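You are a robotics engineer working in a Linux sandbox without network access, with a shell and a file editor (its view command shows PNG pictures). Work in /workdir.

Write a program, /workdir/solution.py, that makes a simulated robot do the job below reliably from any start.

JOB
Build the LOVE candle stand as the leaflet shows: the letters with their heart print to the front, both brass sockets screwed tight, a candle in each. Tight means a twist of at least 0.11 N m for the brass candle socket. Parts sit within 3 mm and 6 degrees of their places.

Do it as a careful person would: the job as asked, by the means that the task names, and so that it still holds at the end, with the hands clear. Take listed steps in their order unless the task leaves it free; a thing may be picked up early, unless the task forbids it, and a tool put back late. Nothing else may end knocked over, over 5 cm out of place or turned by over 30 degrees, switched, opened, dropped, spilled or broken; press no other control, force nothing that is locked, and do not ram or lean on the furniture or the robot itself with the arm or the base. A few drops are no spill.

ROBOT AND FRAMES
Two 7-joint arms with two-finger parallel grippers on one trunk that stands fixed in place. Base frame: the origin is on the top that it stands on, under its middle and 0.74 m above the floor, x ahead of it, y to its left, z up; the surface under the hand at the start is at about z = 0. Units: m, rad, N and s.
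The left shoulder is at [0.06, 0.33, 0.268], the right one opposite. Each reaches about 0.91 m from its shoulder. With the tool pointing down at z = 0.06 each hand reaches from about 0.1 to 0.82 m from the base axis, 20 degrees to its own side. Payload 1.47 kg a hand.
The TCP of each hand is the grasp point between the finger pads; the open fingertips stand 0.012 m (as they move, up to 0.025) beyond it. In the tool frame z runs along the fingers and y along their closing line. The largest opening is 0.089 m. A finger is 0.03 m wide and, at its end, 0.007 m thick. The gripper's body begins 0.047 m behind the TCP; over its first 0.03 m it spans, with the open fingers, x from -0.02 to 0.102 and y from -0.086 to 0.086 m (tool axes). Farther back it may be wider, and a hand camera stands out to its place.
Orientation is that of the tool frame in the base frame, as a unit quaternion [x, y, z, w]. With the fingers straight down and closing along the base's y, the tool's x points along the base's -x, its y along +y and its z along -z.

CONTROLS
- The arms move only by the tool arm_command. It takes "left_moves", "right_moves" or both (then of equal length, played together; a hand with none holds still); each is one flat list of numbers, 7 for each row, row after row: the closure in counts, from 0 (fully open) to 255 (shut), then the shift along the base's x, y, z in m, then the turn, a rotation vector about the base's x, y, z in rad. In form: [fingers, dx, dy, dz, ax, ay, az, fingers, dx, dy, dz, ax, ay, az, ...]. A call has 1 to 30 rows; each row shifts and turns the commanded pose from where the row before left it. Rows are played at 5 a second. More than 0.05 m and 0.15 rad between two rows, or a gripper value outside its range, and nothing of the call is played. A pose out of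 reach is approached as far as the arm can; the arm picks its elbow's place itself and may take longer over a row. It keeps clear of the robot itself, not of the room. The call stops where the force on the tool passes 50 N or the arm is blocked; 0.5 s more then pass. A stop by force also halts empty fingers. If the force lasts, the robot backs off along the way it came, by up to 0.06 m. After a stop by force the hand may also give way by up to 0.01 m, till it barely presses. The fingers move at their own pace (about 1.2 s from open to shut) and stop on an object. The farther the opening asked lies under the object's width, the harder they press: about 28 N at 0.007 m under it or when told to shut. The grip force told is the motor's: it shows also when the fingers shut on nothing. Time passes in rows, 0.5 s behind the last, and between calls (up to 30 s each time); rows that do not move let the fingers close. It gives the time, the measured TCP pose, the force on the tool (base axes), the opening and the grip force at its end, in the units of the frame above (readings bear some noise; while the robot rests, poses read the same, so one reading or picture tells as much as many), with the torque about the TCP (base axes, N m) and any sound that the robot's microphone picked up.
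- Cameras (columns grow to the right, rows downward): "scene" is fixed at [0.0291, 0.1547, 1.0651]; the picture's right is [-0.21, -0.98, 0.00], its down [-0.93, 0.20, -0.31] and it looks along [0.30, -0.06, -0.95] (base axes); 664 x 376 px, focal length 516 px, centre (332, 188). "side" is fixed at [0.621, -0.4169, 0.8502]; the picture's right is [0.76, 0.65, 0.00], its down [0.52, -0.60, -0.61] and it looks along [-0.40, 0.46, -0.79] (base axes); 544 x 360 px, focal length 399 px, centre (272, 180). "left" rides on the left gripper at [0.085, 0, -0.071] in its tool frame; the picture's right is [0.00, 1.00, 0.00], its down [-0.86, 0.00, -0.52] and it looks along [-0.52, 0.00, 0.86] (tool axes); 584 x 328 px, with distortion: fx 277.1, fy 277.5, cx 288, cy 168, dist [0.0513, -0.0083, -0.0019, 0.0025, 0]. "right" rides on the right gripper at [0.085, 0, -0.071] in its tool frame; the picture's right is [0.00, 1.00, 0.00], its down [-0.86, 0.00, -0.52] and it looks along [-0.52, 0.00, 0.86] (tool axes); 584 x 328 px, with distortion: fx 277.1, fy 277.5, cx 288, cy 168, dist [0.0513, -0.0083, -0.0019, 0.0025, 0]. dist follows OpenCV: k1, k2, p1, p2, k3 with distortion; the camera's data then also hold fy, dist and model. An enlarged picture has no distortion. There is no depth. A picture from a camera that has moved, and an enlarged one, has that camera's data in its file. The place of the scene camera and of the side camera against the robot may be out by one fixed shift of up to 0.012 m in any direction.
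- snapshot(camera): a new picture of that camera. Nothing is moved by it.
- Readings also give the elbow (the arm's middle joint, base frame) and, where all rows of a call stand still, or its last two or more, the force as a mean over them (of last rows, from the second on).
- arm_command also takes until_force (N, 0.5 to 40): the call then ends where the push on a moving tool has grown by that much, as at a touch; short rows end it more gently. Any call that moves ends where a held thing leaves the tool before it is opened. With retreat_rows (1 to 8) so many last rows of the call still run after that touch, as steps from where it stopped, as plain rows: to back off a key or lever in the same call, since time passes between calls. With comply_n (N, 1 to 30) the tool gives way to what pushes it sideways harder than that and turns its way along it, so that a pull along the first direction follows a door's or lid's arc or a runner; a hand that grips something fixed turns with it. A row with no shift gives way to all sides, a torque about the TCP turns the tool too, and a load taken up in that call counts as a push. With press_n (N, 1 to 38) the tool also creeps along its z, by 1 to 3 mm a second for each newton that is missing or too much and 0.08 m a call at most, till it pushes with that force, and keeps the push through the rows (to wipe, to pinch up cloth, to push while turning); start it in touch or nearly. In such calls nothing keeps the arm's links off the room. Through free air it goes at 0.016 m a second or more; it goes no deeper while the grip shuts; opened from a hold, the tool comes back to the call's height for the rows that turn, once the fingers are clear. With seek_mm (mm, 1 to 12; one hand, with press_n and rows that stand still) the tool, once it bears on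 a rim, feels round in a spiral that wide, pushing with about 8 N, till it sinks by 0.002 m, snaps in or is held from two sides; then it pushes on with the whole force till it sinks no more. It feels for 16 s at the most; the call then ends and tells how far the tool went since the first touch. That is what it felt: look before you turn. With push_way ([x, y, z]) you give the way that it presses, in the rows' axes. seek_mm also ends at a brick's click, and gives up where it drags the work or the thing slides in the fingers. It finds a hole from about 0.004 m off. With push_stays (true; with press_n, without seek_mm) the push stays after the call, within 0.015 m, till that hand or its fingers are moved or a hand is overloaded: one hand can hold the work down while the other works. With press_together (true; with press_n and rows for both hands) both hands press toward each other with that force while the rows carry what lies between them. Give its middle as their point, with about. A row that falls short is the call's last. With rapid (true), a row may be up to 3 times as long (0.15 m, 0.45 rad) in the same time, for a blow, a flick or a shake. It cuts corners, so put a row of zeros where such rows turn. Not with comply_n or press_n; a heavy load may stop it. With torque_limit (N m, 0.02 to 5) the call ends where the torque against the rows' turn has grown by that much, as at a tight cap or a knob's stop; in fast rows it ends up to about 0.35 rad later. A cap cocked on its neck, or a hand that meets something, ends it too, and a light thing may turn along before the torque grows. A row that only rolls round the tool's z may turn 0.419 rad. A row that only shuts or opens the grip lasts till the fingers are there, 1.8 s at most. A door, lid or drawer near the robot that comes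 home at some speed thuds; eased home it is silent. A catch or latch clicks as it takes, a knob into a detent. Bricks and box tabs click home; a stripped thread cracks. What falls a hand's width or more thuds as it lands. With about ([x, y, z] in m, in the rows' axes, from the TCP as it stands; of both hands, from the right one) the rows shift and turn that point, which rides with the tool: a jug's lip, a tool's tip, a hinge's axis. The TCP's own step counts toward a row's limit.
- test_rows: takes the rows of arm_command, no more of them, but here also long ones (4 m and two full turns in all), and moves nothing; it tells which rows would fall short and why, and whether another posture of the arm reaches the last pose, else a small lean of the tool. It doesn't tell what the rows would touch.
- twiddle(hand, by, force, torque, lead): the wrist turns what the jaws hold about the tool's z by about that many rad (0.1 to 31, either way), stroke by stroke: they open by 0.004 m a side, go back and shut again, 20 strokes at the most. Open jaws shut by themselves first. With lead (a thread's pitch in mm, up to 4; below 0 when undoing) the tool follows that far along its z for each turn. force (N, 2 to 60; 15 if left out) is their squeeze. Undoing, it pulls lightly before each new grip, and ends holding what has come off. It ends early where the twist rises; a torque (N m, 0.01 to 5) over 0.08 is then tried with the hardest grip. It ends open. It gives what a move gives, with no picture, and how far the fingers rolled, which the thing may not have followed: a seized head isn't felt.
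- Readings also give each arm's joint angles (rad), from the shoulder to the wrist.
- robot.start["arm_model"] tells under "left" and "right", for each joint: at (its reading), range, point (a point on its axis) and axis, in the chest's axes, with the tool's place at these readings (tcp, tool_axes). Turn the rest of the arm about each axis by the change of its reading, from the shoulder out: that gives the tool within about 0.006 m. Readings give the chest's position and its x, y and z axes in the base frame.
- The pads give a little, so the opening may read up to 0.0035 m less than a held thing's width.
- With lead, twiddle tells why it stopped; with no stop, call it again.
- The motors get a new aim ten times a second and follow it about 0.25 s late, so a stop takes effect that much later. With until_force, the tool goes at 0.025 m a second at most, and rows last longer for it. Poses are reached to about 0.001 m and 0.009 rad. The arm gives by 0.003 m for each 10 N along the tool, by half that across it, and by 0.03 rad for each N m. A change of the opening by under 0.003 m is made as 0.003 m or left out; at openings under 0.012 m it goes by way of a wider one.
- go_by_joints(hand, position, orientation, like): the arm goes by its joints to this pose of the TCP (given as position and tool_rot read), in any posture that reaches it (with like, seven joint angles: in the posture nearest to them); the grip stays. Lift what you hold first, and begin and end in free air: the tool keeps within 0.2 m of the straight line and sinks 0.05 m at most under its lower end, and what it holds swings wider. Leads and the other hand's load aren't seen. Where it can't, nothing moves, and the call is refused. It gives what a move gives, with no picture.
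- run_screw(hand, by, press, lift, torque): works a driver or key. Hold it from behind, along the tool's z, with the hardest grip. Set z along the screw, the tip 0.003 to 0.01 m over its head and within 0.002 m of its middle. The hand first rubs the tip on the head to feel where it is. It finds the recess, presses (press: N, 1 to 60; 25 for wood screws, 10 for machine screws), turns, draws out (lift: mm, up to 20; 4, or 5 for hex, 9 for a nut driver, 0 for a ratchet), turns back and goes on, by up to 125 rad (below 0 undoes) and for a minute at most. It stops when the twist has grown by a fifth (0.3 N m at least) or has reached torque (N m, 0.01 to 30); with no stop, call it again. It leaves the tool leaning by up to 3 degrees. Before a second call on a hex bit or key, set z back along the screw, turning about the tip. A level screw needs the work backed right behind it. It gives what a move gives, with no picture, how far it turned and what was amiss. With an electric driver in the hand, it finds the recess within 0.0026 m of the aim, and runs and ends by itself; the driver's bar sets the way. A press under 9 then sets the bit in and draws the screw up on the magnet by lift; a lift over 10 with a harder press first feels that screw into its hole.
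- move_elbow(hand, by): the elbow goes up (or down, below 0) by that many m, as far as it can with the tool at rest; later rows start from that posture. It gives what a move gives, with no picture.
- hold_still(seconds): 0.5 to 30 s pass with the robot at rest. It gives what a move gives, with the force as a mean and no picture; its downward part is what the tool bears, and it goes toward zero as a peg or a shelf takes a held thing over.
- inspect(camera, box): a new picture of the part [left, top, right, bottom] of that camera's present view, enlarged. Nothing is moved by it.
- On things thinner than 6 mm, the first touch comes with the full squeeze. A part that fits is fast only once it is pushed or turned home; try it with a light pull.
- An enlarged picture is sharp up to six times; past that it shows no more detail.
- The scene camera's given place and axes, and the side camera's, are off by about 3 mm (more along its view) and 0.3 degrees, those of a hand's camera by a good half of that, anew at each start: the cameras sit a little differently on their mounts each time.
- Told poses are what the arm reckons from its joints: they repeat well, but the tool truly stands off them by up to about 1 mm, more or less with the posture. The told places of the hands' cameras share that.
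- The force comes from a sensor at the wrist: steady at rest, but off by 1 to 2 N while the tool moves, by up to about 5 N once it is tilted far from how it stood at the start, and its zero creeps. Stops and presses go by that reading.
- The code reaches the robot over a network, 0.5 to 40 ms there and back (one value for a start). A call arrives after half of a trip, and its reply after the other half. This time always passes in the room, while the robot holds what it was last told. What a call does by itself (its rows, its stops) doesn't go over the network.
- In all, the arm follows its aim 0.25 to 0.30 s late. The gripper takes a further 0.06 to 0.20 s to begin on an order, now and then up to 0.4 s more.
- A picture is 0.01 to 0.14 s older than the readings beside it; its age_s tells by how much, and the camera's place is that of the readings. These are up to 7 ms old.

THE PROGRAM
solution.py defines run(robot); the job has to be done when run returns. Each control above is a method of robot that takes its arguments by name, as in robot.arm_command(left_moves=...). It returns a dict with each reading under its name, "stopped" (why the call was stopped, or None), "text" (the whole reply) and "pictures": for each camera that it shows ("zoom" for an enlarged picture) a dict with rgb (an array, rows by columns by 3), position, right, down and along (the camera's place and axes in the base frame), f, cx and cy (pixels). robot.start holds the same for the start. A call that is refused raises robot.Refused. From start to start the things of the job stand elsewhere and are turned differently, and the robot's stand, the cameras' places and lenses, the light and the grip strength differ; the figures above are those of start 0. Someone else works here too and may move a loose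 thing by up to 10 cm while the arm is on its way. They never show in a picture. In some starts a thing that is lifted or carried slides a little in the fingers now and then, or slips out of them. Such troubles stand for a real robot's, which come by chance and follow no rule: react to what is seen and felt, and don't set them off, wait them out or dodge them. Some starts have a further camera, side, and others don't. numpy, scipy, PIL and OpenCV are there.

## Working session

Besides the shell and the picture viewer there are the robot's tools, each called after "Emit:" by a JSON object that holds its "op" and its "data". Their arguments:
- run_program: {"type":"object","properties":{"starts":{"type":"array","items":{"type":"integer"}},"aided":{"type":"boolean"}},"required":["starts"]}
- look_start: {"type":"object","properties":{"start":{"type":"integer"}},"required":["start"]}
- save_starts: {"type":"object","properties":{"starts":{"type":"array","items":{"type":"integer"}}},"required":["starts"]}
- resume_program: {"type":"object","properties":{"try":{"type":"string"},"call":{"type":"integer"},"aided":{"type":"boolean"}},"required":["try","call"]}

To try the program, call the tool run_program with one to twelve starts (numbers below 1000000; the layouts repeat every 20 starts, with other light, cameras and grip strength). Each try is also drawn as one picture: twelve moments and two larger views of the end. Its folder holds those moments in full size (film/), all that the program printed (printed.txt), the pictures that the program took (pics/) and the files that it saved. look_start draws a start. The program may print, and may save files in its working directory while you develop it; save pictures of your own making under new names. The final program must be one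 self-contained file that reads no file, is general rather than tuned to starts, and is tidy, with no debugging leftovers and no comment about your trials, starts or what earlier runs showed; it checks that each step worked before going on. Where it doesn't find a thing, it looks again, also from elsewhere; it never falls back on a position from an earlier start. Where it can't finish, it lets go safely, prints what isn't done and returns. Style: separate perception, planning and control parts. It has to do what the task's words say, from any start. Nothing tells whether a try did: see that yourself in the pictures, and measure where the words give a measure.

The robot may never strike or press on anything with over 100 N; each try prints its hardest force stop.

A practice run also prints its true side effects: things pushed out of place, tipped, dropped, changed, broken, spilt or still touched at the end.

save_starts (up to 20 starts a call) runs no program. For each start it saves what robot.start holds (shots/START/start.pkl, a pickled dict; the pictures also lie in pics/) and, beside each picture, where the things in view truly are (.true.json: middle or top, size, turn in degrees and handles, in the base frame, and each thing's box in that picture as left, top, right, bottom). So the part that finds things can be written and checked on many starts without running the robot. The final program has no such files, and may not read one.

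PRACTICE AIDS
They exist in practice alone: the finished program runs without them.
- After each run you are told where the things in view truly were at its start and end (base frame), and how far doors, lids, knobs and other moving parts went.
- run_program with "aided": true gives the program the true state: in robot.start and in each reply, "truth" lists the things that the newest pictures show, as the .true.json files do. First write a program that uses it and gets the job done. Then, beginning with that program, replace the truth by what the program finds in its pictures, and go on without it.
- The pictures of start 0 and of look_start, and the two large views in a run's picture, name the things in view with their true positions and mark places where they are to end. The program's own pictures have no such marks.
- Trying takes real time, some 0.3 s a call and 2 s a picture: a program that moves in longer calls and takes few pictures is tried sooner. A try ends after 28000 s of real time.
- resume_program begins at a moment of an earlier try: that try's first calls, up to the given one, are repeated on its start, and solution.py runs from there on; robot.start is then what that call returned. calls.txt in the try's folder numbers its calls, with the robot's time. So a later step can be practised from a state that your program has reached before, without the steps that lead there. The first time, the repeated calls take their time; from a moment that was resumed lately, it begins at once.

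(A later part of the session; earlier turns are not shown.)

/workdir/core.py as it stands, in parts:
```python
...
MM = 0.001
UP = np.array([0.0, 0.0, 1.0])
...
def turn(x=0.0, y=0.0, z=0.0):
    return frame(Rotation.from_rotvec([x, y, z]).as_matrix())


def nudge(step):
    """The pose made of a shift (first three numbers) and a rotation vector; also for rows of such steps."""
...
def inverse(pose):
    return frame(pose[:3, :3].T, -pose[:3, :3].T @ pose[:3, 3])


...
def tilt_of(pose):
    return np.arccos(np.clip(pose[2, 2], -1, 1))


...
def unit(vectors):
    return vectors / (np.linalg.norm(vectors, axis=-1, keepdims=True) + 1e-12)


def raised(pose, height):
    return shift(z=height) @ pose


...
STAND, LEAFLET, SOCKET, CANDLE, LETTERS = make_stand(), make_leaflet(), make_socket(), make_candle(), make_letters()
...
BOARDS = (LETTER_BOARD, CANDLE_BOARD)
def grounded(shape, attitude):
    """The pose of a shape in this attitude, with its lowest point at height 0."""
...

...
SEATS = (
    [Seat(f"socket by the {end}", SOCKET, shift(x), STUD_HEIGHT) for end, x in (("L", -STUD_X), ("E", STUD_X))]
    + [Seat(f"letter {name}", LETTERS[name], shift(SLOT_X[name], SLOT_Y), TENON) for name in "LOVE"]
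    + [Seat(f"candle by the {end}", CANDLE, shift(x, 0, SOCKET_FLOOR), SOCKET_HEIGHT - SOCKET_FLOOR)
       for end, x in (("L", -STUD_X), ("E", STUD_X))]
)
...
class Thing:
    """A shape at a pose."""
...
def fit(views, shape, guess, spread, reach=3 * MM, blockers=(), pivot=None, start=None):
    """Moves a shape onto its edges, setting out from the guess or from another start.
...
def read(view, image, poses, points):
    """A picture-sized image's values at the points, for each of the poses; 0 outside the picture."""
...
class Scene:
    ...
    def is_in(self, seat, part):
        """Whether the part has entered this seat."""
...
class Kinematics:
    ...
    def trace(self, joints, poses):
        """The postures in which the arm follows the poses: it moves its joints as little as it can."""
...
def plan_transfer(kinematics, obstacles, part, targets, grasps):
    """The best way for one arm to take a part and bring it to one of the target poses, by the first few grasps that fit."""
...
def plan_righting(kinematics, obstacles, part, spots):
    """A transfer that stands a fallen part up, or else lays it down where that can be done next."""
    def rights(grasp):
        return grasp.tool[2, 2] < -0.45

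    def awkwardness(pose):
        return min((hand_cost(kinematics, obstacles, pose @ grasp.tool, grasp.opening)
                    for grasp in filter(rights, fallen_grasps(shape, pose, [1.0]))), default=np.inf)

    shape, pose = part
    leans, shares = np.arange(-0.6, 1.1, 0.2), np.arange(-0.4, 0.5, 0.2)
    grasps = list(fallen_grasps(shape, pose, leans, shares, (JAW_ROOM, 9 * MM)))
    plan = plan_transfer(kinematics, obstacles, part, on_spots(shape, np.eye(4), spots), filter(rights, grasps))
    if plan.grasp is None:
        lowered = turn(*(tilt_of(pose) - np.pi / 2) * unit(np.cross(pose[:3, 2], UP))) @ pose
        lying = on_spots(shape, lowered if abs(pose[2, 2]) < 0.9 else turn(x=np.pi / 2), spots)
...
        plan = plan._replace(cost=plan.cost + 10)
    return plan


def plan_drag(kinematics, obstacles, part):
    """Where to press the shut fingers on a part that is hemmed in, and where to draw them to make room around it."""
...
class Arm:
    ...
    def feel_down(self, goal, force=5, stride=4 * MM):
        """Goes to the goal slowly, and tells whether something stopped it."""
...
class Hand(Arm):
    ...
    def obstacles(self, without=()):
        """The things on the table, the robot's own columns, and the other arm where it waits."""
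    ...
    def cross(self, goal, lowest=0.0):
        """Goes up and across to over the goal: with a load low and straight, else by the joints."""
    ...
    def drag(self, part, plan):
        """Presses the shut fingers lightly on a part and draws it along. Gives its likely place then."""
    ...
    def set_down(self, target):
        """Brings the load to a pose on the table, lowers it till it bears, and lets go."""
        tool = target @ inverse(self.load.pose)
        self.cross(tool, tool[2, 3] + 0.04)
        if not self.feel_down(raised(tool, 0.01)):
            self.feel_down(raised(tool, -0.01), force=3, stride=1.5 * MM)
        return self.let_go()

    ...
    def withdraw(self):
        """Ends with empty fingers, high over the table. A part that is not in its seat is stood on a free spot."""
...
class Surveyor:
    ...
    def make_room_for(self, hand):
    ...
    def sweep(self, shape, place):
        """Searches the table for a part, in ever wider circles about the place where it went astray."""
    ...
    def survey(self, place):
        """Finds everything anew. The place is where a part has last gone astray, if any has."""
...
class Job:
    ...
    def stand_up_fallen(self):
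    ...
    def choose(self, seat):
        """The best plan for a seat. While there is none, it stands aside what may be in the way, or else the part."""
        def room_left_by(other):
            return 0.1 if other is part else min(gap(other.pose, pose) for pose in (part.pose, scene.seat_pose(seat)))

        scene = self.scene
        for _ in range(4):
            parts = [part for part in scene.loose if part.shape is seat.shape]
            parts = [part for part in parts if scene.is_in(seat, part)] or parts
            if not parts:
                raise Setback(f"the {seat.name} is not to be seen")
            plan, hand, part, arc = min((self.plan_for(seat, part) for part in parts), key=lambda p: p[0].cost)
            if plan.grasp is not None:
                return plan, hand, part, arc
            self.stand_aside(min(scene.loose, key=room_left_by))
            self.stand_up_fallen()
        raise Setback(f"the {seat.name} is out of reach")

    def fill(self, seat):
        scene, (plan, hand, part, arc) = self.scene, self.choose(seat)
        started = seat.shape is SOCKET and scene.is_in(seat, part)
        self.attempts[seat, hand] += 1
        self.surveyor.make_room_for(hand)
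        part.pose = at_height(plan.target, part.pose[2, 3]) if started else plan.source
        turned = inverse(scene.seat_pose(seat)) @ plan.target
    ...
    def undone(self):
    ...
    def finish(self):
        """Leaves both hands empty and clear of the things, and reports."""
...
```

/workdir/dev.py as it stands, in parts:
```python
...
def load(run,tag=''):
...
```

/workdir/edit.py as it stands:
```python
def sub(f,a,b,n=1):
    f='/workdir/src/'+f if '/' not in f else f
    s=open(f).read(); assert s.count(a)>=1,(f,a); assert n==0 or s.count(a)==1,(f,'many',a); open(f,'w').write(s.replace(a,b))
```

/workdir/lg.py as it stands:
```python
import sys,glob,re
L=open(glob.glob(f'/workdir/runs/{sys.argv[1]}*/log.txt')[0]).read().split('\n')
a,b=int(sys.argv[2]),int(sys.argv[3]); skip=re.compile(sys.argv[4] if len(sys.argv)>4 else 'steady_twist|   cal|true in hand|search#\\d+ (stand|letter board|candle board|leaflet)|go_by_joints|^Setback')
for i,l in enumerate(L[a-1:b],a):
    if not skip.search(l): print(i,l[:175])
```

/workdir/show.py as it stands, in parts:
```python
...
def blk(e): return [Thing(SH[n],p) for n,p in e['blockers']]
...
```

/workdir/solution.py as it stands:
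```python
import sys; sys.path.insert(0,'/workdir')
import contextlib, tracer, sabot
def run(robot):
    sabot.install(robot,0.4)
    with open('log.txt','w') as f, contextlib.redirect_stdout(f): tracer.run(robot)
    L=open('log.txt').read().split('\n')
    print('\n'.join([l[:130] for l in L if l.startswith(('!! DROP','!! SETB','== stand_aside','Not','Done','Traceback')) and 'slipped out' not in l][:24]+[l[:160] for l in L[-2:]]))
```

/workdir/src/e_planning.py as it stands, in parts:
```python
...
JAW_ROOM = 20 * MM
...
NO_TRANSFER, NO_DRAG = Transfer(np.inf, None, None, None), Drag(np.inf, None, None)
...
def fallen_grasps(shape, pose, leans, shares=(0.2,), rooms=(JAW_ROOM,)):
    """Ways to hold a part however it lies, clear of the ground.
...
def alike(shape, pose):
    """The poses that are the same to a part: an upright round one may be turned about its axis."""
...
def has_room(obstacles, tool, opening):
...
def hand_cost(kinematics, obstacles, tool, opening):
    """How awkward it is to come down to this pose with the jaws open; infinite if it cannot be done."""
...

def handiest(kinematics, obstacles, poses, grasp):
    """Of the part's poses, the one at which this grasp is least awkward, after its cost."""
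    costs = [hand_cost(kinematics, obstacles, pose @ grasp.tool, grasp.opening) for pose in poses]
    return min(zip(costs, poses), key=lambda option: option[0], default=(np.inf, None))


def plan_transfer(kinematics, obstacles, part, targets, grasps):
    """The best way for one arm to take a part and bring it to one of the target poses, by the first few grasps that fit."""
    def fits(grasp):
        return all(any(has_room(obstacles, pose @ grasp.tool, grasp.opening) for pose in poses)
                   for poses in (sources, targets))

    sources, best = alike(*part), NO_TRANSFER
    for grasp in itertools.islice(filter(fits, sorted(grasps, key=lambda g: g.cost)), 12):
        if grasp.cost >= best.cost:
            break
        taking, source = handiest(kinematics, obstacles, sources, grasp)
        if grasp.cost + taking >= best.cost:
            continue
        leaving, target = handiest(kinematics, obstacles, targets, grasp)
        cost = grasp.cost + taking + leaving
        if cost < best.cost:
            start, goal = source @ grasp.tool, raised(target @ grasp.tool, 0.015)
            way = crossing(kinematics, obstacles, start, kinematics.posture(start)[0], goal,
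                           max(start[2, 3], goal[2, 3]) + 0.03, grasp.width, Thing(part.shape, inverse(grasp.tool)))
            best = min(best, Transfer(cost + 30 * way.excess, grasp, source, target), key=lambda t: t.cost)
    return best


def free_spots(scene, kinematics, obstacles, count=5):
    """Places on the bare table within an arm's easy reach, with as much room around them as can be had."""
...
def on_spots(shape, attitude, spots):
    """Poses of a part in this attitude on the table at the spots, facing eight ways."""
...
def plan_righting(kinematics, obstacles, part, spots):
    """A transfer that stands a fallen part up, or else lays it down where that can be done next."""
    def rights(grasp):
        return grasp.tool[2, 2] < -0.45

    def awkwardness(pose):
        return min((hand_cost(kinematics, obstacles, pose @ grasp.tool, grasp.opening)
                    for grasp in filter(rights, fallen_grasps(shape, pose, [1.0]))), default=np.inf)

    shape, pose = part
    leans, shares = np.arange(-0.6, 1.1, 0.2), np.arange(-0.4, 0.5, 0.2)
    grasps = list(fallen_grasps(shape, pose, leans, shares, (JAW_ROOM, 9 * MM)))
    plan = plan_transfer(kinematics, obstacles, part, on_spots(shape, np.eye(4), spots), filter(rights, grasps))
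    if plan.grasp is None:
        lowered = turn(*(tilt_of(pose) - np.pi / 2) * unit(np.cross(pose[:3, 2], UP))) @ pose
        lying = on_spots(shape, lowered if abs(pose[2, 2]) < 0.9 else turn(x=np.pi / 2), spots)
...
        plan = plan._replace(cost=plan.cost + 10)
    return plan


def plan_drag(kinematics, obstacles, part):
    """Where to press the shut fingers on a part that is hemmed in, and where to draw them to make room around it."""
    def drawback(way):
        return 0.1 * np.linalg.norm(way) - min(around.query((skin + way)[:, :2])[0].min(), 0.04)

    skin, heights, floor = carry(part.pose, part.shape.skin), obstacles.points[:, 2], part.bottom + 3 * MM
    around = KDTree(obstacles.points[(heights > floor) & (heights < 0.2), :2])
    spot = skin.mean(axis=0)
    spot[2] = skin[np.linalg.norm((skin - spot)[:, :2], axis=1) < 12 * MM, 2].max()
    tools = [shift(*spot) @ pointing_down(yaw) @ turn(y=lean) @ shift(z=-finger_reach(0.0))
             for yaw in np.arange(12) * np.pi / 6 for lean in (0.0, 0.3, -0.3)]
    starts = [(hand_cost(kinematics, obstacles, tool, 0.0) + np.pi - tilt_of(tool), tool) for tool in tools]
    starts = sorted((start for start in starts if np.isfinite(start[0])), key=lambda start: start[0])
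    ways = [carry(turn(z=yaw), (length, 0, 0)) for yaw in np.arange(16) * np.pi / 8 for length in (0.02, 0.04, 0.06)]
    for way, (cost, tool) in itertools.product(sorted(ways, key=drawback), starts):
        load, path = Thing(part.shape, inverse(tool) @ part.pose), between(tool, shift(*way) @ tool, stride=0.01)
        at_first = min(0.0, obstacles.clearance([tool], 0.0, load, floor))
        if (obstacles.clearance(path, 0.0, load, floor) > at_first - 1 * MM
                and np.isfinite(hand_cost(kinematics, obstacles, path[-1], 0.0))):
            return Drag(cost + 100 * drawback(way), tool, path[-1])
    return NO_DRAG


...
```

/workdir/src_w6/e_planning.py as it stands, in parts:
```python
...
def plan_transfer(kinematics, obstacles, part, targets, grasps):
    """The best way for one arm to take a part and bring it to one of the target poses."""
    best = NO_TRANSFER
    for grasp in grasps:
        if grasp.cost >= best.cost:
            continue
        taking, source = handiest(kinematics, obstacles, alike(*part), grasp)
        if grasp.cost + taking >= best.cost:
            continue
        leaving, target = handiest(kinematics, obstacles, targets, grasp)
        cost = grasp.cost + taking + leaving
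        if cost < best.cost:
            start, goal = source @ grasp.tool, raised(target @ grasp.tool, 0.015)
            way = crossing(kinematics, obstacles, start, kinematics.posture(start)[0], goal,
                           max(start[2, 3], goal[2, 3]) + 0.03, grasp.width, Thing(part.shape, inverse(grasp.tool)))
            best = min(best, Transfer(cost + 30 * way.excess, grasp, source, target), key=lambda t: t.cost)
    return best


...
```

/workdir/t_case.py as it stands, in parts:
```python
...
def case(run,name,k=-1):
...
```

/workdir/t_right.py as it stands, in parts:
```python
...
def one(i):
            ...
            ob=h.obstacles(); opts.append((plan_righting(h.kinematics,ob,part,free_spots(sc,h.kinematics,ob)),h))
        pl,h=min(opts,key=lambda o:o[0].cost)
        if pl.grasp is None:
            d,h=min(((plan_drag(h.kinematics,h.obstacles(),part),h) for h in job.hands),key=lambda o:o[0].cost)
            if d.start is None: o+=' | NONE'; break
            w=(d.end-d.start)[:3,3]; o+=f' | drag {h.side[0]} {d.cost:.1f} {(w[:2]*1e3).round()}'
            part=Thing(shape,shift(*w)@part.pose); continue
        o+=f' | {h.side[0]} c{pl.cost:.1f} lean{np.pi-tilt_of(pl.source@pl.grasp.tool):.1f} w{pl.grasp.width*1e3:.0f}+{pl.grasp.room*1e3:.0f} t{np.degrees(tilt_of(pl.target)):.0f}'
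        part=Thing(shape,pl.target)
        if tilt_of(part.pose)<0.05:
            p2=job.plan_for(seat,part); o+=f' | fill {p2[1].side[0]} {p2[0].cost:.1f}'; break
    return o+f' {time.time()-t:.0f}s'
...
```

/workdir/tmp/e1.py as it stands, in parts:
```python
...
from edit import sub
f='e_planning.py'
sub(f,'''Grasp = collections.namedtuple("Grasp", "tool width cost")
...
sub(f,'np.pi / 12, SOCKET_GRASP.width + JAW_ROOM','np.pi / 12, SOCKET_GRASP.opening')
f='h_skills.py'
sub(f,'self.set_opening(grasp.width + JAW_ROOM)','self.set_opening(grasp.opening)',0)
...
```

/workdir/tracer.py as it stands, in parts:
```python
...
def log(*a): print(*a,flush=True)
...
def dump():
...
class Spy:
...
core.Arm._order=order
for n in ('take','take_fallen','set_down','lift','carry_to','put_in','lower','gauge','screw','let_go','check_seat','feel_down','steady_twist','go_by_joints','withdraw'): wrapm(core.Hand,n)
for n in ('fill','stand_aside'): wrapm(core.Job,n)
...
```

Emit:
{"op": "save_starts", "data": {"starts": [129,150,163]}}

```text
shots/129: start.pkl, pics/000_scene.true.json, pics/000_right.true.json, pics/000_left.true.json, pics/000_side.true.json
shots/150: start.pkl, pics/000_scene.true.json, pics/000_right.true.json, pics/000_left.true.json, pics/000_side.true.json
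shots/163: start.pkl, pics/000_scene.true.json, pics/000_right.true.json, pics/000_left.true.json, pics/000_side.true.json
```

```bash
cd /workdir && sleep 400; tail -n +17 tmp/r1.txt; for r in 129 150 163; do tail -1 runs/029_start$r/calls.txt; done
```

```text
116 lay4 socket [ 0.23 -0.02  0.04] t180 | drag r -3.8 [20.  0.] | drag r -3.8 [20.  0.] | drag r -3.8 [20.  0.] | drag r -3.8 [20.  0.] | drag l -3.8 [20.  0.] 161s
117 lay2 candle [ 0.32 -0.29  0.03] t90 | r c0.5 lean0.6 w20+20 t0 | fill r 0.0 12s
118 lay7 candle [ 0.48 -0.19  0.03] t90 | r c0.2 lean0.6 w20+20 t0 | fill r 0.1 12s
119 lay8 candle [ 0.4  -0.35  0.01] t90 | r c0.4 lean0.6 w20+20 t0 | fill r 0.2 15s
120 lay6 candle [ 0.41 -0.32  0.03] t90 | r c0.3 lean0.6 w20+20 t0 | fill r 0.3 13s
121 lay5 E [0.33 0.24 0.04] t180 | drag l -3.4 [ 23. -55.] | drag l -3.8 [  8. -18.] | drag l -3.8 [20.  0.] | drag r -3.8 [20.  0.] | drag l -3.8 [20.  0.] 121s
122 lay17 candle [ 0.3  -0.43  0.03] t90 | r c3.0 lean0.6 w21+20 t0 | fill r 0.3 21s
123 lay0 E [0.35 0.48 0.02] t90 | l c0.9 lean0.8 w40+20 t0 | fill r 0.4 24s
124 lay17 candle [ 0.13 -0.37  0.01] t90 | r c16.0 lean0.4 w20+20 t90 | r c0.4 lean1.0 w20+20 t0 | fill l 0.0 105s
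125 lay9 candle [ 0.36 -0.21  0.01] t90 | r c1.6 lean0.6 w20+20 t0 | fill r 0.5 19s
126 lay6 socket [0.33 0.19 0.03] t90 | r c1.2 lean1.0 w30+20 t0 | fill l 0.1 30s
127 lay10 socket [0.37 0.02 0.04] t90 | l c10.2 lean0.2 w34+20 t90 | l c0.4 lean1.0 w30+20 t0 | fill r 0.1 34s
128 lay14 E [0.24 0.06 0.04] t180 | drag r -3.4 [-55. -23.] | drag r -3.8 [-20.   0.] | drag r -3.7 [20.  0.] | drag r -3.8 [-20.   0.] | drag r -3.7 [20.  0.] 103s
129 lay11 O [0.3  0.22 0.02] t90 | r c11.1 lean0.4 w52+20 t90 | r c0.3 lean0.8 w52+20 t0 | fill r 0.3 30s
130 lay14 O [0.2  0.14 0.02] t90 | r c0.2 lean0.8 w52+20 t0 | fill l 0.1 10s
131 lay9 E [0.44 0.1  0.01] t90 | r c0.7 lean0.6 w48+20 t0 | fill l 0.5 21s
132 lay17 socket [ 0.3  -0.05  0.04] t90 | r c0.4 lean0.6 w30+20 t0 | fill r 0.1 15s
133 lay10 candle [ 0.39 -0.39  0.03] t90 | r c0.5 lean0.6 w20+20 t0 | fill r 0.9 33s
134 lay15 candle [ 0.31 -0.45  0.03] t90 | r c2.8 lean0.6 w21+20 t0 | fill l 0.0 41s
135 lay9 V [0.39 0.26 0.02] t90 | l c1.2 lean0.8 w39+20 t0 | fill l 0.3 13s
725 1175.5 s go_by_joints
583 881.1 s go_by_joints
273 487.8 s go_by_joints
```

```bash
cd /workdir && pkill -f t_right.py; python - <<'E'
from edit import sub
f='e_planning.py'
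sub(f,'''        plan = plan_transfer(kinematics, obstacles, part, sorted(lying, key=awkwardness)[:8], grasps)
''','''        lying = [raised(pose, 15 * MM) for pose in sorted(lying, key=awkwardness)[:8]]
        plan = plan_transfer(kinematics, obstacles, part, lying, grasps)
''')
sub('h_skills.py','self.feel_down(raised(tool, -0.01), force=3','self.feel_down(raised(tool, -0.025), force=3')
E
sh build.sh
cat > shim_resume.py <<'E'
import sys; sys.path.insert(0,'/workdir')
import contextlib, tracer, pickle, core, numpy as np, traceback
from core import *
from show import trace, blk
CASES={'029_start150':'E','029_start129':'O','029_start163':'socket'}
def go(robot):
    run=min(CASES,key=lambda r:abs(float(open(f'/workdir/runs/{r}/calls.txt').read().strip().split('\n')[-1].split()[1])-robot.start['time_s']))
    now=robot.start; spy=tracer.Spy(robot); spy.start=pickle.load(open(f'/workdir/shots/{run.split("start")[1]}/start.pkl','rb'))
    job=Job(spy); sc=job.scene; job.hands[0].readings.update({k:v for k,v in now.items() if k!='pictures'})
    V,L=trace(run); errs=[]
    for i in range(len(V)-1,0,-1):
        v=V[i]; E=inverse(v.told)@v.pose
        if not any(np.allclose(E,x,atol=1e-6) for x in errs): errs.append(E)
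        if len(errs)==3: break
    cal=[l for l in open(f'/workdir/runs/{run}/log.txt') if l.startswith('   cal')]
    import re
    for h,ls in zip(job.hands,(cal[:2],cal[2:4])):
        l=max(ls,key=lambda l:float(l.split()[1][1:])); a,b=[np.array(x.split(),float) for x in re.findall(r'\[([^\]]*)\]',l)]
        h.mount_error=nudge(np.r_[a*MM,b]); h.calibrated=True; h.aim=h.tool
    e=[e for e in L if e['kind']=='fit' and e['shape']==CASES[run] and tilt_of(e['pose'])>0.3][-1]
    B=blk(e); sc.stand=[t for t in B if t.shape is STAND][0]; sc.fixtures=[t for t in B if t.shape in BOARDS+(LEAFLET,)]
    sc.filled=[s for s in SEATS if any(sc.is_in(s,t) for t in B)]
    job.surveyor.survey(e['pose'][:3,3])
    if DRAG:
        part=[p for p in sc.loose if tilt_of(p.pose)>0.05][0]; h=job.hands[1]; d=plan_drag(h.kinematics,h.obstacles([part]),part)
        job.surveyor.make_room_for(h); print('== drag',(d.end-d.start)[:2,3],part.middle); place=h.drag(part,d); h.withdraw(); job.surveyor.sweep(part.shape,place)
    try:
        job.stand_up_fallen(); job.fill(job.undone()[0])
    except Setback as s: print('!!',s)
    job.finish()
DRAG=True
def run(robot):
    with open('log.txt','w') as f, contextlib.redirect_stdout(f):
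        try: go(robot)
        except Exception: print(traceback.format_exc())
        tracer.dump()
    L=open('log.txt').read().split('\n')
    print('\n'.join([l[:130] for l in L if l.startswith(('!! DROP','!! SETB','== stand_aside','== drag','Not','Done','Traceback'))][:24]+[l[:160] for l in L[-3:]]))
E
sed -i "s/'take','take_fallen',/'take','take_fallen','drag',/" tracer.py; cp shim_resume.py solution.py
OMP_NUM_THREADS=1 python -c "
from t_right import *
np.set_printoptions(precision=2)
with Pool(2) as p:
    for o in p.imap(one,(102,121,116,128)): print(o)"
```

```text
102 lay8 socket [ 0.34 -0.24  0.03] t180 | drag r -3.0 [-40.   0.] | l c10.6 lean1.0 w30+20 t90 | r c0.4 lean0.6 w30+20 t0 | fill l 0.0 165s
121 lay5 E [0.33 0.24 0.04] t180 | l c12.4 lean1.0 w48+20 t90 | r c1.7 lean0.6 w40+20 t0 | fill l 0.5 95s
116 lay4 socket [ 0.23 -0.02  0.04] t180 | l c10.2 lean1.0 w30+20 t90 | r c0.4 lean0.6 w30+20 t0 | fill l 0.4 104s
128 lay14 E [0.24 0.06 0.04] t180 | drag r -3.4 [-55. -23.] | r c12.5 lean0.4 w48+20 t90 | l c10.3 lean0.0 w48+20 t90 | l c10.1 lean0.0 w48+20 t90 | l c10.1 lean0.0 w48+20 t90 135s
```

Emit:
{"op": "resume_program", "data": {"try": "029_start129", "call": 725, "aided": true}}

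```text
start 129: the program ran to its end; ended at 1528 s after 169 calls; force stops 0; side effects: none; picture: runs/031_start129/film.png
truly, at the start (base frame, m): letter stand middle [0.262, 0.009, 0.017], turned -81.0 degrees; block letter l middle [0.35, 0.26, 0.045], turned -90.0 degrees; block letter o middle [0.24, 0.26, 0.045], turned -90.0 degrees; block letter v middle [0.35, 0.36, 0.045], turned -90.0 degrees; block letter e middle [0.24, 0.36, 0.045], turned -90.0 degrees; battery taper candle middle [0.38, -0.287, 0.063], turned -100.0 degrees; battery taper candle middle [0.365, -0.376, 0.063], turned -100.0 degrees; brass candle socket middle [0.286, -0.271, 0.032], turned -100.0 degrees; brass candle socket middle [0.271, -0.36, 0.032], turned -100.0 degrees; leaflet middle [0.567, -0.037, 0.133], turned -91.0 degrees; candle board middle [0.323, -0.323, 0.008], turned -100.0 degrees; letter board middle [0.295, 0.31, 0.008], turned -90.0 degrees
truly, at the end (base frame, m): letter stand middle [0.262, 0.01, 0.017], turned -82.0 degrees; block letter l middle [0.258, 0.097, 0.057], turned -82.0 degrees; block letter o middle [0.266, 0.039, 0.057], turned -82.0 degrees; block letter v middle [0.35, 0.361, 0.045], turned -90.0 degrees; block letter e middle [0.24, 0.361, 0.045], turned -90.0 degrees; battery taper candle middle [0.38, -0.287, 0.063], turned -100.0 degrees; battery taper candle middle [0.365, -0.376, 0.063], turned -100.0 degrees; brass candle socket middle [0.241, 0.158, 0.044], turned -116.0 degrees; brass candle socket middle [0.284, -0.139, 0.044], turned -143.0 degrees; candle board middle [0.323, -0.323, 0.008], turned -100.0 degrees; letter board middle [0.295, 0.311, 0.008], turned -90.0 degrees; leaflet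 middle [0.567, -0.037, 0.133], turned -91.0 degrees
== drag [ 0.0424 -0.0424] [0.3107 0.1799 0.0147]
== stand_aside t1348 
== stand_aside t1401 
== stand_aside t1456 
Not done: letter V, letter E, candle by the L, candle by the E
 go_by_joints t1528 r tool(419.6 -389.7 299.7 h180) w28.4 ey-0.34 j4 2.22  True
Not done: letter V, letter E, candle by the L, candle by the E
```

```bash
cd /workdir && grep -n "== drag" runs/031_start129/log.txt; python lg.py 031_start129 38 120 'steady_twist|go_by_joints|^Setback|search#|withdraw'
```

```text
44:== drag [ 0.0424 -0.0424] [0.3107 0.1799 0.0147]
39    fit#20 O s0.72 (303.2 208.9 20.5 y-166.1 t101.0) d [-0.1  0.1 -0.1] [ 0.  -0.2  0. ]
40 == examine t1247 
41 == sweep t1247 O
42 == survey t1247 
44 == drag [ 0.0424 -0.0424] [0.3107 0.1799 0.0147]
46  feel_down t1274 r tool(312.0 177.8 55.4 h-90) w0.0 ey-0.18 j4 1.82  False
47  feel_down t1276 r tool(311.8 178.2 48.0 h-90) w0.0 ey-0.18 j4 1.82  True
48  drag t1282 r tool(354.1 135.9 67.0 h-90) w0.0 ey-0.20 j4 1.89  
54    fit#22 O s0.77 (309.7 201.2 19.4 y-165.7 t101.3) d [ 0.1 -0.   0.1] [ 0.2 -0.3 -0.2]
55 == examine t1298 
56 == sweep t1298 O
58  feel_down t1328 l tool(318.1 170.4 54.2 h150) w0.0 ey0.34 j4 2.83  False
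59  feel_down t1330 l tool(318.3 170.3 46.2 h150) w0.0 ey0.34 j4 2.83  True
60  drag t1336 l tool(359.7 128.5 64.9 h150) w0.0 ey0.31 j4 2.64  
65    fit#24 O s0.77 (315.4 194.8 6.4 y-169.5 t90.6) d [-0.   0.1  0. ] [ 0.6 -0.4 -0.3]
66 == examine t1348 
67 == sweep t1348 O
68 == stand_aside t1348 
71  feel_down t1380 r tool(321.0 163.8 45.4 h-120) w0.0 ey-0.18 j4 1.86  False
72  feel_down t1382 r tool(321.0 165.0 36.6 h-120) w0.0 ey-0.18 j4 1.85  True
73  drag t1388 r tool(364.0 121.2 54.9 h-120) w0.0 ey-0.21 j4 1.92  
79    fit#26 O s0.79 (358.2 151.1 6.3 y10.8 t90.0) d [0.  0.1 0.3] [ 0.4 -0.3 -0.1]
80 == examine t1401 
81 == sweep t1401 O
82 == stand_aside t1401 
84 !! posture off right [ 1.16 -0.   -0.4   2.26  1.12  0.73 -1.82] [0.953, 0.0, -0.194, 2.253, 1.11, 0.735, -1.812]
86  feel_down t1432 r tool(368.5 98.3 28.7 h-79) w72.0 ey-0.20 j4 2.21  False
87  take_fallen t1434 r tool(369.0 97.6 28.5 h-79) w51.2 ey-0.20 j4 2.21 load(358.2 151.1 6.3 y10.8 t90.0) 
88  lift t1436 r tool(368.3 97.8 53.2 h-79) w51.2 ey-0.21 j4 2.23 load(357.6 151.3 31.0 y10.7 t90.0) 
89  feel_down t1444 r tool(401.2 -40.4 75.1 h-89) w51.2 ey-0.13 j4 1.73 load(400.4 -62.5 20.5 y0.2 t0.2) False
90  feel_down t1446 r tool(401.3 -39.4 66.4 h-89) w51.2 ey-0.13 j4 1.73 load(400.5 -61.5 11.8 y0.2 t0.2) True
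91  let_go t1449 r tool(400.8 -39.8 123.9 h-89) w66.8 ey-0.15 j4 1.70  
92  set_down t1449 r tool(400.8 -39.8 123.9 h-89) w66.8 ey-0.15 j4 1.70  
97    fit#28 O s0.71 (400.9 -61.6 11.1 y180.0 t0.0) d [-0.1 -0.1 -0. ] [ 0.1 -0.  -0.1]
98 == examine t1456 
99 == sweep t1456 O
100 == stand_aside t1456 
102    fit#29 O s0.94 (401.8 -61.4 11.1 y179.7 t0.0) d [0.9 0.2 0. ] [ 0.   0.  -0.2]
103    fit#30 O s0.93 (402.6 -61.4 11.1 y179.7 t0.0) d [ 0.8 -0.   0. ] [ 0.   0.  -0.1]
104  feel_down t1481 r tool(402.8 -61.3 51.0 h-1) w32.0 ey-0.26 j4 2.38  False
105    fit#31 O s0.59 (402.6 -61.5 11.1 y-179.9 t0.0) d [-0.  -0.1  0. ] [0.  0.  0.5]
106    fit#32 O s0.61 (401.2 -61.5 11.1 y180.0 t0.0) d [-1.4 -0.1  0. ] [0.  0.  0.3]
107     true in hand letter o [1.5 0.4 8.8] est [-0.1  0.1  9.3] {'size': [0.051, 0.012, 0.083], 'tilt': 0}
108    fit#33 O s0.72 (402.6 -60.9 11.0 y-179.9 t0.1) d [ 0.   0.3 -0. ] [-0.1 -0.   0. ]
109  take t1484 r tool(402.5 -61.4 50.8 h0) w12.0 ey-0.26 j4 2.37 load(402.6 -60.9 11.0 y-179.9 t0.1) 
110  lift t1485 r tool(402.5 -61.3 75.7 h0) w12.0 ey-0.27 j4 2.36 load(402.6 -60.8 35.9 y-179.9 t0.1) 
111     true in hand letter o [ 0.6  0.2 30.4] est [-0.  -0.3  9.2] {'size': [0.051, 0.012, 0.083], 'tilt': 2}
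112    fit#34 O s0.63 (267.4 40.9 78.7 y-82.0 t0.3) d [ 0.   0.1 -0. ] [0.1 0.  0. ]
113     true in hand letter o [ 0.6  0.2 30.4] est [ 0.1 -0.2  9.2] {'size': [0.051, 0.012, 0.083], 'tilt': 2}
114    fit#35 stand s0.78 (262.4 10.5 27.0 y-81.9 t0.0) d [-0.  0.  0.] [0. 0. 0.]
115    fit#36 stand s0.78 (262.4 10.5 27.0 y-81.9 t0.0) d [-0.  0.  0.] [0. 0. 0.]
116  feel_down t1498 r tool(266.3 41.2 88.1 h98) w12.0 ey-0.27 j4 2.39 load(266.5 41.2 48.4 y-82.0 t0.2) True
117  carry_to t1500 r tool(265.9 40.7 105.3 h98) w12.0 ey-0.28 j4 2.38 load(266.1 40.7 65.6 y-82.0 t0.2) 
118     true in hand letter o [ 0.6 -0.  30.3] est [ 0.  -0.4  9. ] {'size': [0.051, 0.012, 0.083], 'tilt': 2}
119    fit#37 O s0.70 (266.4 40.7 65.8 y-81.9 t0.1) d [ 0. -0. -0.] [-0. -0. -0.]
120    fit#38 stand s0.67 (262.6 10.2 27.0 y-81.9 t0.0) d [ 0.2 -0.2  0. ] [0. 0. 0.]
```

Emit:
{"op": "resume_program", "data": {"try": "029_start163", "call": 273, "aided": true}}

```text
start 163: the program ran to its end; ended at 876 s after 233 calls; force stops 0; side effects: none; picture: runs/032_start163/film.png
truly, at the start (base frame, m): letter stand middle [0.269, 0.029, 0.017], turned -79.0 degrees; block letter l middle [0.372, 0.336, 0.045], turned -70.0 degrees; block letter o middle [0.269, 0.298, 0.045], turned -70.0 degrees; block letter v middle [0.339, 0.43, 0.045], turned -70.0 degrees; block letter e middle [0.235, 0.393, 0.045], turned -70.0 degrees; battery taper candle middle [0.355, -0.209, 0.063], turned -91.0 degrees; battery taper candle middle [0.354, -0.299, 0.063], turned -91.0 degrees; brass candle socket middle [0.26, -0.208, 0.032], turned -91.0 degrees; brass candle socket middle [0.259, -0.298, 0.032], turned -91.0 degrees; letter board middle [0.304, 0.364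, 0.008], turned -70.0 degrees; leaflet middle [0.551, -0.009, 0.133], turned -88.0 degrees; candle board middle [0.304, -0.254, 0.008], turned -91.0 degrees
truly, at the end (base frame, m): letter stand middle [0.269, 0.028, 0.017], turned -79.0 degrees; block letter l middle [0.372, 0.336, 0.045], turned -70.0 degrees; block letter o middle [0.269, 0.298, 0.045], turned -70.0 degrees; block letter v middle [0.339, 0.43, 0.045], turned -70.0 degrees; block letter e middle [0.235, 0.393, 0.045], turned -70.0 degrees; battery taper candle middle [0.354, -0.209, 0.063], turned -90.0 degrees; battery taper candle middle [0.354, -0.299, 0.063], turned -90.0 degrees; brass candle socket middle [0.241, 0.175, 0.044], turned -146.0 degrees; brass candle socket middle [0.259, -0.298, 0.032], turned -90.0 degrees; letter board middle [0.304, 0.364, 0.008], turned -70.0 degrees; candle board middle [0.304, -0.254, 0.008], turned -90.0 degrees; leaflet middle [0.551, -0.009, 0.133], turned -88.0 degrees
== drag [-0.04  0.  ] [ 0.2276 -0.0898  0.0151]
== stand_aside t658 
== stand_aside t713 
Not done: socket by the E, letter L, letter O, letter V, letter E, candle by the L, candle by the E
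 go_by_joints t876 l tool(420.5 426.9 299.9 h-180) w45.1 ey0.29 j4 2.19  True
Not done: socket by the E, letter L, letter O, letter V, letter E, candle by the L, candle by the E
```

```bash
cd /workdir && sed -i 's/^DRAG=True/DRAG=False/' shim_resume.py && cp shim_resume.py solution.py; R=$(ls -d runs/*start163 | tail -1 | cut -d/ -f2); n=$(grep -n "== drag" runs/$R/log.txt | cut -d: -f1); python lg.py $R $n $((n+45)) 'steady_twist|go_by_joints|^Setback|search#|withdraw|examine|true in'
```

```text
46 == drag [-0.04  0.  ] [ 0.2276 -0.0898  0.0151]
48  feel_down t583 r tool(228.2 -90.5 62.6 h60) w0.0 ey-0.29 j4 2.83  False
49  feel_down t586 r tool(228.5 -89.6 53.5 h60) w0.0 ey-0.29 j4 2.84  True
50  drag t591 r tool(187.6 -91.8 71.8 h60) w0.0 ey-0.32 j4 2.89  
55    fit#21 socket s0.88 (212.4 -98.0 15.0 y-113.3 t90.0) d [-0.1  0.  -0.1] [-0.  -0.1  0.4]
57 == sweep t602 socket
60  feel_down t633 l tool(194.7 -97.6 26.9 h67) w54.1 ey0.20 j4 2.33  False
61  take_fallen t634 l tool(194.6 -97.5 26.8 h67) w33.9 ey0.20 j4 2.33 load(212.4 -98.0 15.0 y-113.3 t90.0) 
62  lift t636 l tool(194.8 -97.2 52.1 h67) w33.9 ey0.22 j4 2.32 load(212.6 -97.7 40.3 y-113.3 t90.0) 
63  feel_down t643 l tool(382.6 39.5 52.0 h112) w33.9 ey0.26 j4 2.38 load(395.6 51.7 40.2 y-68.3 t90.1) False
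64  feel_down t647 l tool(383.2 39.2 26.8 h112) w33.9 ey0.24 j4 2.38 load(396.2 51.4 15.0 y-68.3 t90.1) True
65  let_go t650 l tool(383.3 39.2 69.8 h112) w49.6 ey0.27 j4 2.37  
66  set_down t650 l tool(383.3 39.2 69.8 h112) w49.6 ey0.27 j4 2.37  
71    fit#23 socket s0.82 (394.2 56.6 14.7 y-68.3 t90.3) d [ 0.  -0.4  1.2] [-0.2  0.4 -0.3]
73 == sweep t658 socket
74 == stand_aside t658 
77  feel_down t679 r tool(364.1 44.5 28.0 h-158) w49.9 ey-0.15 j4 2.40  False
78  take_fallen t681 r tool(364.9 44.4 28.5 h-158) w29.1 ey-0.15 j4 2.40 load(394.2 56.6 14.7 y-68.3 t90.3) 
79  lift t682 r tool(364.3 44.1 52.0 h-158) w29.1 ey-0.16 j4 2.43 load(393.7 56.2 38.3 y-68.5 t90.7) 
80  feel_down t692 r tool(364.4 113.3 40.2 h111) w29.1 ey-0.27 j4 1.58 load(359.7 126.5 8.6 y-134.9 t0.1) False
81  feel_down t694 r tool(364.5 113.7 33.4 h111) w29.1 ey-0.27 j4 1.58 load(359.8 126.9 1.8 y-134.9 t0.1) True
82  let_go t697 r tool(364.5 113.1 76.1 h111) w45.4 ey-0.28 j4 1.57  
83  set_down t697 r tool(364.5 113.1 76.1 h111) w45.4 ey-0.28 j4 1.57  
85 !! swing none -1.0 [0.36 0.11 0.2 ] [ 0.01  0.98  1.38  1.44  2.54 -1.01 -0.68] -> [ 0.42 -0.37  0.3 ] [-0.1  -0.4  -0.02  2.22 -0.01  1.31 -0.11]
89    fit#25 socket s0.86 (360.5 124.0 -0.4 y0.3 t0.2) d [ 0.2 -0.1  0.1] [0.1 0.1 0. ]
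91 == sweep t713 socket
```

Emit:
{"op": "resume_program", "data": {"try": "029_start150", "call": 583, "aided": true}}

```text
start 150: the program ran to its end; ended at 1346 s after 208 calls; force stops 0; side effects: none; picture: runs/033_start150/film.png
truly, at the start (base frame, m): letter stand middle [0.335, 0.012, 0.017], turned -84.0 degrees; block letter l middle [0.349, 0.295, 0.045], turned -101.0 degrees; block letter o middle [0.24, 0.315, 0.045], turned -101.0 degrees; block letter v middle [0.367, 0.394, 0.045], turned -101.0 degrees; block letter e middle [0.259, 0.414, 0.045], turned -101.0 degrees; battery taper candle middle [0.378, -0.268, 0.063], turned -91.0 degrees; battery taper candle middle [0.377, -0.358, 0.063], turned -91.0 degrees; brass candle socket middle [0.283, -0.267, 0.032], turned -91.0 degrees; brass candle socket middle [0.282, -0.357, 0.032], turned -91.0 degrees; leaflet middle [0.557, -0.015, 0.133], turned -86.0 degrees; candle board middle [0.328, -0.312, 0.008], turned -91.0 degrees; letter board middle [0.304, 0.355, 0.008], turned -101.0 degrees
truly, at the end (base frame, m): letter stand middle [0.332, 0.013, 0.017], turned -85.0 degrees; block letter l middle [0.332, 0.1, 0.057], turned -85.0 degrees; block letter o middle [0.337, 0.042, 0.057], turned -85.0 degrees; block letter v middle [0.343, -0.015, 0.057], turned -85.0 degrees; block letter e middle [0.348, -0.073, 0.057], turned -85.0 degrees; battery taper candle middle [0.378, -0.268, 0.063], turned -91.0 degrees; battery taper candle middle [0.377, -0.358, 0.063], turned -91.0 degrees; brass candle socket middle [0.318, 0.162, 0.044], turned -111.0 degrees; brass candle socket middle [0.346, -0.137, 0.044], turned -162.0 degrees; candle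 board middle [0.328, -0.312, 0.008], turned -91.0 degrees; letter board middle [0.303, 0.355, 0.008], turned -100.0 degrees; leaflet middle [0.557, -0.015, 0.133], turned -86.0 degrees
== stand_aside t1003 
== stand_aside t1070 
== stand_aside t1126 
== stand_aside t1183 
== stand_aside t1272 
Not done: candle by the L, candle by the E
 go_by_joints t1346 l tool(419.0 413.8 299.7 h-180) w28.0 ey0.34 j4 2.21  True
Not done: candle by the L, candle by the E
```

```bash
cd /workdir; n=$(grep -n "== survey" runs/033_start150/log.txt | cut -d: -f1); python lg.py 033_start150 $((n-3)) $((n+95)) 'steady_twist|go_by_joints|^Setback|search#|withdraw|examine|true in|let_go|set_down|lift|sweep'
```

```text
42    fit#20 E s0.84 (375.5 90.7 29.2 y-97.8 t109.2) d [-0.   0.1 -0.2] [-0.   0.   0.1]
45 == survey t941 
48  feel_down t972 r tool(421.7 84.8 27.5 h-8) w68.3 ey-0.18 j4 1.76  False
49  take_fallen t974 r tool(421.7 84.9 28.0 h-8) w47.9 ey-0.18 j4 1.76 load(375.5 90.7 29.2 y-97.8 t109.2) 
51  feel_down t989 r tool(150.0 -1.3 45.4 h-143) w47.9 ey-0.28 j4 2.62 load(185.1 26.0 31.3 y127.0 t90.1) False
52  feel_down t992 r tool(149.8 -1.5 25.3 h-143) w47.9 ey-0.26 j4 2.62 load(184.9 25.8 11.3 y127.0 t90.2) True
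59    fit#22 E s0.86 (183.8 26.2 6.0 y128.1 t90.0) d [-0.2 -0.2 -0.4] [ 0.3  0.1 -0. ]
62 == stand_aside t1003 
65  feel_down t1043 l tool(146.6 -2.2 25.1 h-142) w68.0 ey0.27 j4 2.70  False
66  take_fallen t1045 l tool(146.7 -2.2 25.0 h-142) w47.9 ey0.27 j4 2.70 load(183.8 26.2 6.0 y128.1 t90.0) 
68  feel_down t1051 l tool(144.3 10.9 50.4 h173) w47.9 ey0.30 j4 2.74 load(190.5 4.9 31.3 y83.3 t89.8) False
69  feel_down t1056 l tool(144.1 10.6 24.9 h173) w47.9 ey0.28 j4 2.75 load(190.3 4.6 5.8 y83.3 t89.8) True
77    fit#24 E s0.87 (190.2 6.0 5.9 y83.6 t89.9) d [ 0.1 -0.   0.2] [ 0.  -0.3  0.1]
80 == stand_aside t1070 
83  feel_down t1099 l tool(144.2 11.1 25.3 h173) w68.0 ey0.28 j4 2.74  False
84  take_fallen t1101 l tool(144.2 11.2 25.3 h173) w47.9 ey0.28 j4 2.74 load(190.2 6.0 5.9 y83.6 t89.9) 
86  feel_down t1106 l tool(144.9 9.7 50.6 h173) w47.9 ey0.30 j4 2.73 load(190.9 4.5 31.2 y83.6 t90.0) False
87  feel_down t1110 l tool(144.9 9.8 25.3 h173) w47.9 ey0.28 j4 2.74 load(190.9 4.6 5.9 y83.6 t90.0) True
95    fit#26 E s0.87 (191.2 5.0 5.9 y83.4 t89.9) d [-0.  -0.  -0.2] [ 0.  -0.2  0. ]
98 == stand_aside t1126 
99 !! swing none -1.0 [0.18 0.07 0.21] [ 1.42 -0.13 -0.13  2.25 -0.02  1.02  0.02] -> [0.14 0.01 0.02] [1.31 0.06 0.01 2.69 0.   0.38 1.44]
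100  feel_down t1156 r tool(144.4 10.0 25.6 h173) w68.0 ey-0.26 j4 2.69  False
101  take_fallen t1158 r tool(144.4 10.0 25.6 h173) w47.9 ey-0.26 j4 2.69 load(191.2 5.0 5.9 y83.4 t89.9) 
103  feel_down t1167 r tool(170.3 -5.6 50.6 h-52) w47.9 ey-0.29 j4 2.69 load(140.8 31.2 31.0 y-141.7 t90.0) False
104  feel_down t1171 r tool(170.3 -5.0 25.4 h-51) w47.9 ey-0.27 j4 2.70 load(140.5 31.5 5.8 y-141.2 t90.0) True
111    fit#28 E s0.89 (139.6 31.8 5.2 y-141.1 t89.5) d [-0.  -0.1 -0.1] [-0.  -0.2  0.1]
114 == stand_aside t1183 
117  feel_down t1221 l tool(182.8 -21.5 28.7 h-51) w68.0 ey0.22 j4 2.04  False
118  take_fallen t1223 l tool(182.9 -21.5 28.8 h-51) w47.9 ey0.22 j4 2.04 load(139.6 31.8 5.2 y-141.1 t89.5) 
120  feel_down t1251 l tool(155.4 72.4 89.5 h135) w47.9 ey0.08 j4 2.05 load(139.5 88.5 20.5 y45.0 t0.3) False
121  feel_down t1253 l tool(155.4 72.4 80.5 h135) w47.9 ey0.08 j4 2.06 load(139.5 88.6 11.5 y44.9 t0.3) True
132    fit#30 E s0.78 (139.2 87.5 11.4 y44.3 t0.1) d [0.2 0.  0.1] [-0.  -0.1  0.1]
135 == stand_aside t1272 
138    fit#31 E s0.97 (139.1 87.2 11.4 y44.8 t0.0) d [-0.2 -0.3  0. ] [0.  0.  0.5]
139    fit#32 E s0.96 (138.8 86.7 11.4 y44.7 t0.0) d [-0.3 -0.5  0. ] [ 0.  0. -0.]
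140  feel_down t1300 l tool(138.8 86.1 50.9 h-135) w31.6 ey0.34 j4 2.94  False
```

```bash
cd /workdir && python - <<'E'
from edit import sub
f='e_planning.py'
s=open('src/'+f).read()
a=s.index('    if plan.grasp is None:\n        lowered'); b=s.index('def plan_drag')
s=s[:a]+'''    if plan.grasp is not None:
        return plan
    lowered = turn(*(tilt_of(pose) - np.pi / 2) * unit(np.cross(pose[:3, 2], UP))) @ pose
    lying = on_spots(shape, lowered if abs(pose[2, 2]) < 0.9 else turn(x=np.pi / 2), spots)
    for then, target in sorted(zip(map(awkwardness, lying), lying), key=lambda option: option[0])[:12]:
        if 10 + then < plan.cost - 1:
            other = plan_transfer(kinematics, obstacles, part, [raised(target, 15 * MM)], grasps)
            plan = min(plan, other._replace(cost=10 + then + other.cost), key=lambda p: p.cost)
    return plan


'''+s[b:]
open('src/'+f,'w').write(s)
sub(f,'''        return min((hand_cost(kinematics, obstacles, pose @ grasp.tool, grasp.opening)
                    for grasp in filter(rights, fallen_grasps(shape, pose, [1.0]))), default=np.inf)
''','''        return min([10.0] + [hand_cost(kinematics, obstacles, pose @ grasp.tool, grasp.opening)
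                             for grasp in filter(rights, fallen_grasps(shape, pose, [0.8]))])
''')
s=open('t_right.py').read()
s=s.replace("part=Thing(shape,pl.target)\n","part=Thing(shape,grounded(shape,pl.target))\n")
open('t_right.py','w').write(s)
E
sh build.sh; cat > t_case3.py <<'E'
from t_case import *
def chain(a):
    job,part=case(*a); sc=job.scene; shape=part.shape; o=str(a); t=time.time()
    for step in range(5):
        opts=[]
        for h in job.hands:
            ob=h.obstacles(); opts.append((plan_righting(h.kinematics,ob,part,free_spots(sc,h.kinematics,ob)),h))
        pl,h=min(opts,key=lambda o:o[0].cost)
        if pl.grasp is None: o+=' NONE'; break
        o+=f' | {h.side[0]} c{pl.cost:.1f} lean{np.pi-tilt_of(pl.source@pl.grasp.tool):.1f} ->{pl.target[:2,3].round(2)} t{np.degrees(tilt_of(pl.target)):.0f}'
        part=Thing(shape,grounded(shape,pl.target))
        if tilt_of(part.pose)<0.05: break
    return o+f' {time.time()-t:.0f}s'
if __name__=='__main__':
    with Pool(2) as p:
        for o in p.imap(chain,(('029_start150','E'),('029_start163','socket'))): print(o,flush=True)
        for o in p.imap(one,(128,114,124,105)): print(o,flush=True)
E
OMP_NUM_THREADS=1 timeout 560 python t_case3.py
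```

```text
('029_start150', 'E') | r c20.8 lean0.2 ->[ 0.18 -0.02] t90 | l c1.8 lean0.6 ->[0.5  0.27] t0 38s
('029_start163', 'socket') | l c11.7 lean0.0 ->[0.39 0.03] t90 | r c0.4 lean0.6 ->[0.36 0.13] t0 132s
```

```bash
cd /workdir && pkill -f t_case3; python - <<'E'
from edit import sub
f='e_planning.py'
sub(f,'''    """The best way for one arm to take a part and bring it to one of the target poses, by the first few grasps that fit."""
    def fits(grasp):
        return all(any(has_room(obstacles, pose @ grasp.tool, grasp.opening) for pose in poses)
                   for poses in (sources, targets))

    sources, best = alike(*part), NO_TRANSFER
    for grasp in itertools.islice(filter(fits, sorted(grasps, key=lambda g: g.cost)), 12):
        if grasp.cost >= best.cost:
            break
        taking, source = handiest(kinematics, obstacles, sources, grasp)
''','''    """The best way for one arm to take a part and bring it to one of the target poses."""
    best = NO_TRANSFER
    for grasp in itertools.islice(fitting(obstacles, targets, grasps), 10):
        if grasp.cost >= best.cost:
            break
        taking, source = handiest(kinematics, obstacles, alike(*part), grasp)
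''')
sub(f,'''def handiest(''','''def fitting(obstacles, poses, grasps):
    """The grasps for which there is room at one of the part's poses, the best first."""
    return (grasp for grasp in sorted(grasps, key=lambda g: g.cost)
            if any(has_room(obstacles, pose @ grasp.tool, grasp.opening) for pose in poses))


def handiest(''')
sub(f,'''    grasps = list(fallen_grasps(shape, pose, leans, shares, (JAW_ROOM, 9 * MM)))
''','''    grasps = list(fitting(obstacles, alike(*part)[::3], fallen_grasps(shape, pose, leans, shares, (JAW_ROOM, 9 * MM))))
''')
sub(f,'''    if plan.grasp is not None:
        return plan
    lowered''','''    if plan.grasp is not None or not grasps:
        return plan
    lowered''')
sub(f,'option[0])[:12]:','option[0])[:8]:')
E
sh build.sh; cat > tmp/p.py <<'E'
import sys; sys.path.insert(0,'/workdir')
from t_case3 import *
import cProfile,pstats
cProfile.run("print(chain(('029_start163','socket')))",'/workdir/tmp/prof')
pstats.Stats('/workdir/tmp/prof').sort_stats('cumtime').print_stats(16)
E
OMP_NUM_THREADS=1 timeout 500 python tmp/p.py | cut -c1-150 | grep -v '^$'
```

```text
('029_start163', 'socket') | l c11.7 lean0.0 ->[0.39 0.03] t90 | r c0.4 lean0.6 ->[0.36 0.13] t0 115s
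Fri Jan  1 18:53:12 2027    /workdir/tmp/prof
         60166917 function calls (60084641 primitive calls) in 114.749 seconds
   Ordered by: cumulative time
   List reduced from 539 to 16 due to restriction <16>
   ncalls  tottime  percall  cumtime  percall filename:lineno(function)
        1    0.000    0.000  114.749  114.749 {built-in method builtins.exec}
        1    0.000    0.000  114.749  114.749 <string>:1(<module>)
        1    0.001    0.001  114.749  114.749 /workdir/t_case3.py:2(chain)
        4    0.001    0.000  114.492   28.623 /workdir/core.py:1190(plan_righting)
       20    0.004    0.000   96.554    4.828 /workdir/core.py:1151(plan_transfer)
      617    0.014    0.000   62.124    0.101 /workdir/core.py:1127(hand_cost)
      425    0.015    0.000   60.815    0.143 /workdir/core.py:896(posture)
      147    0.004    0.000   52.494    0.357 /workdir/core.py:1145(handiest)
   134423    3.993    0.000   48.170    0.000 /workdir/core.py:884(strain)
```

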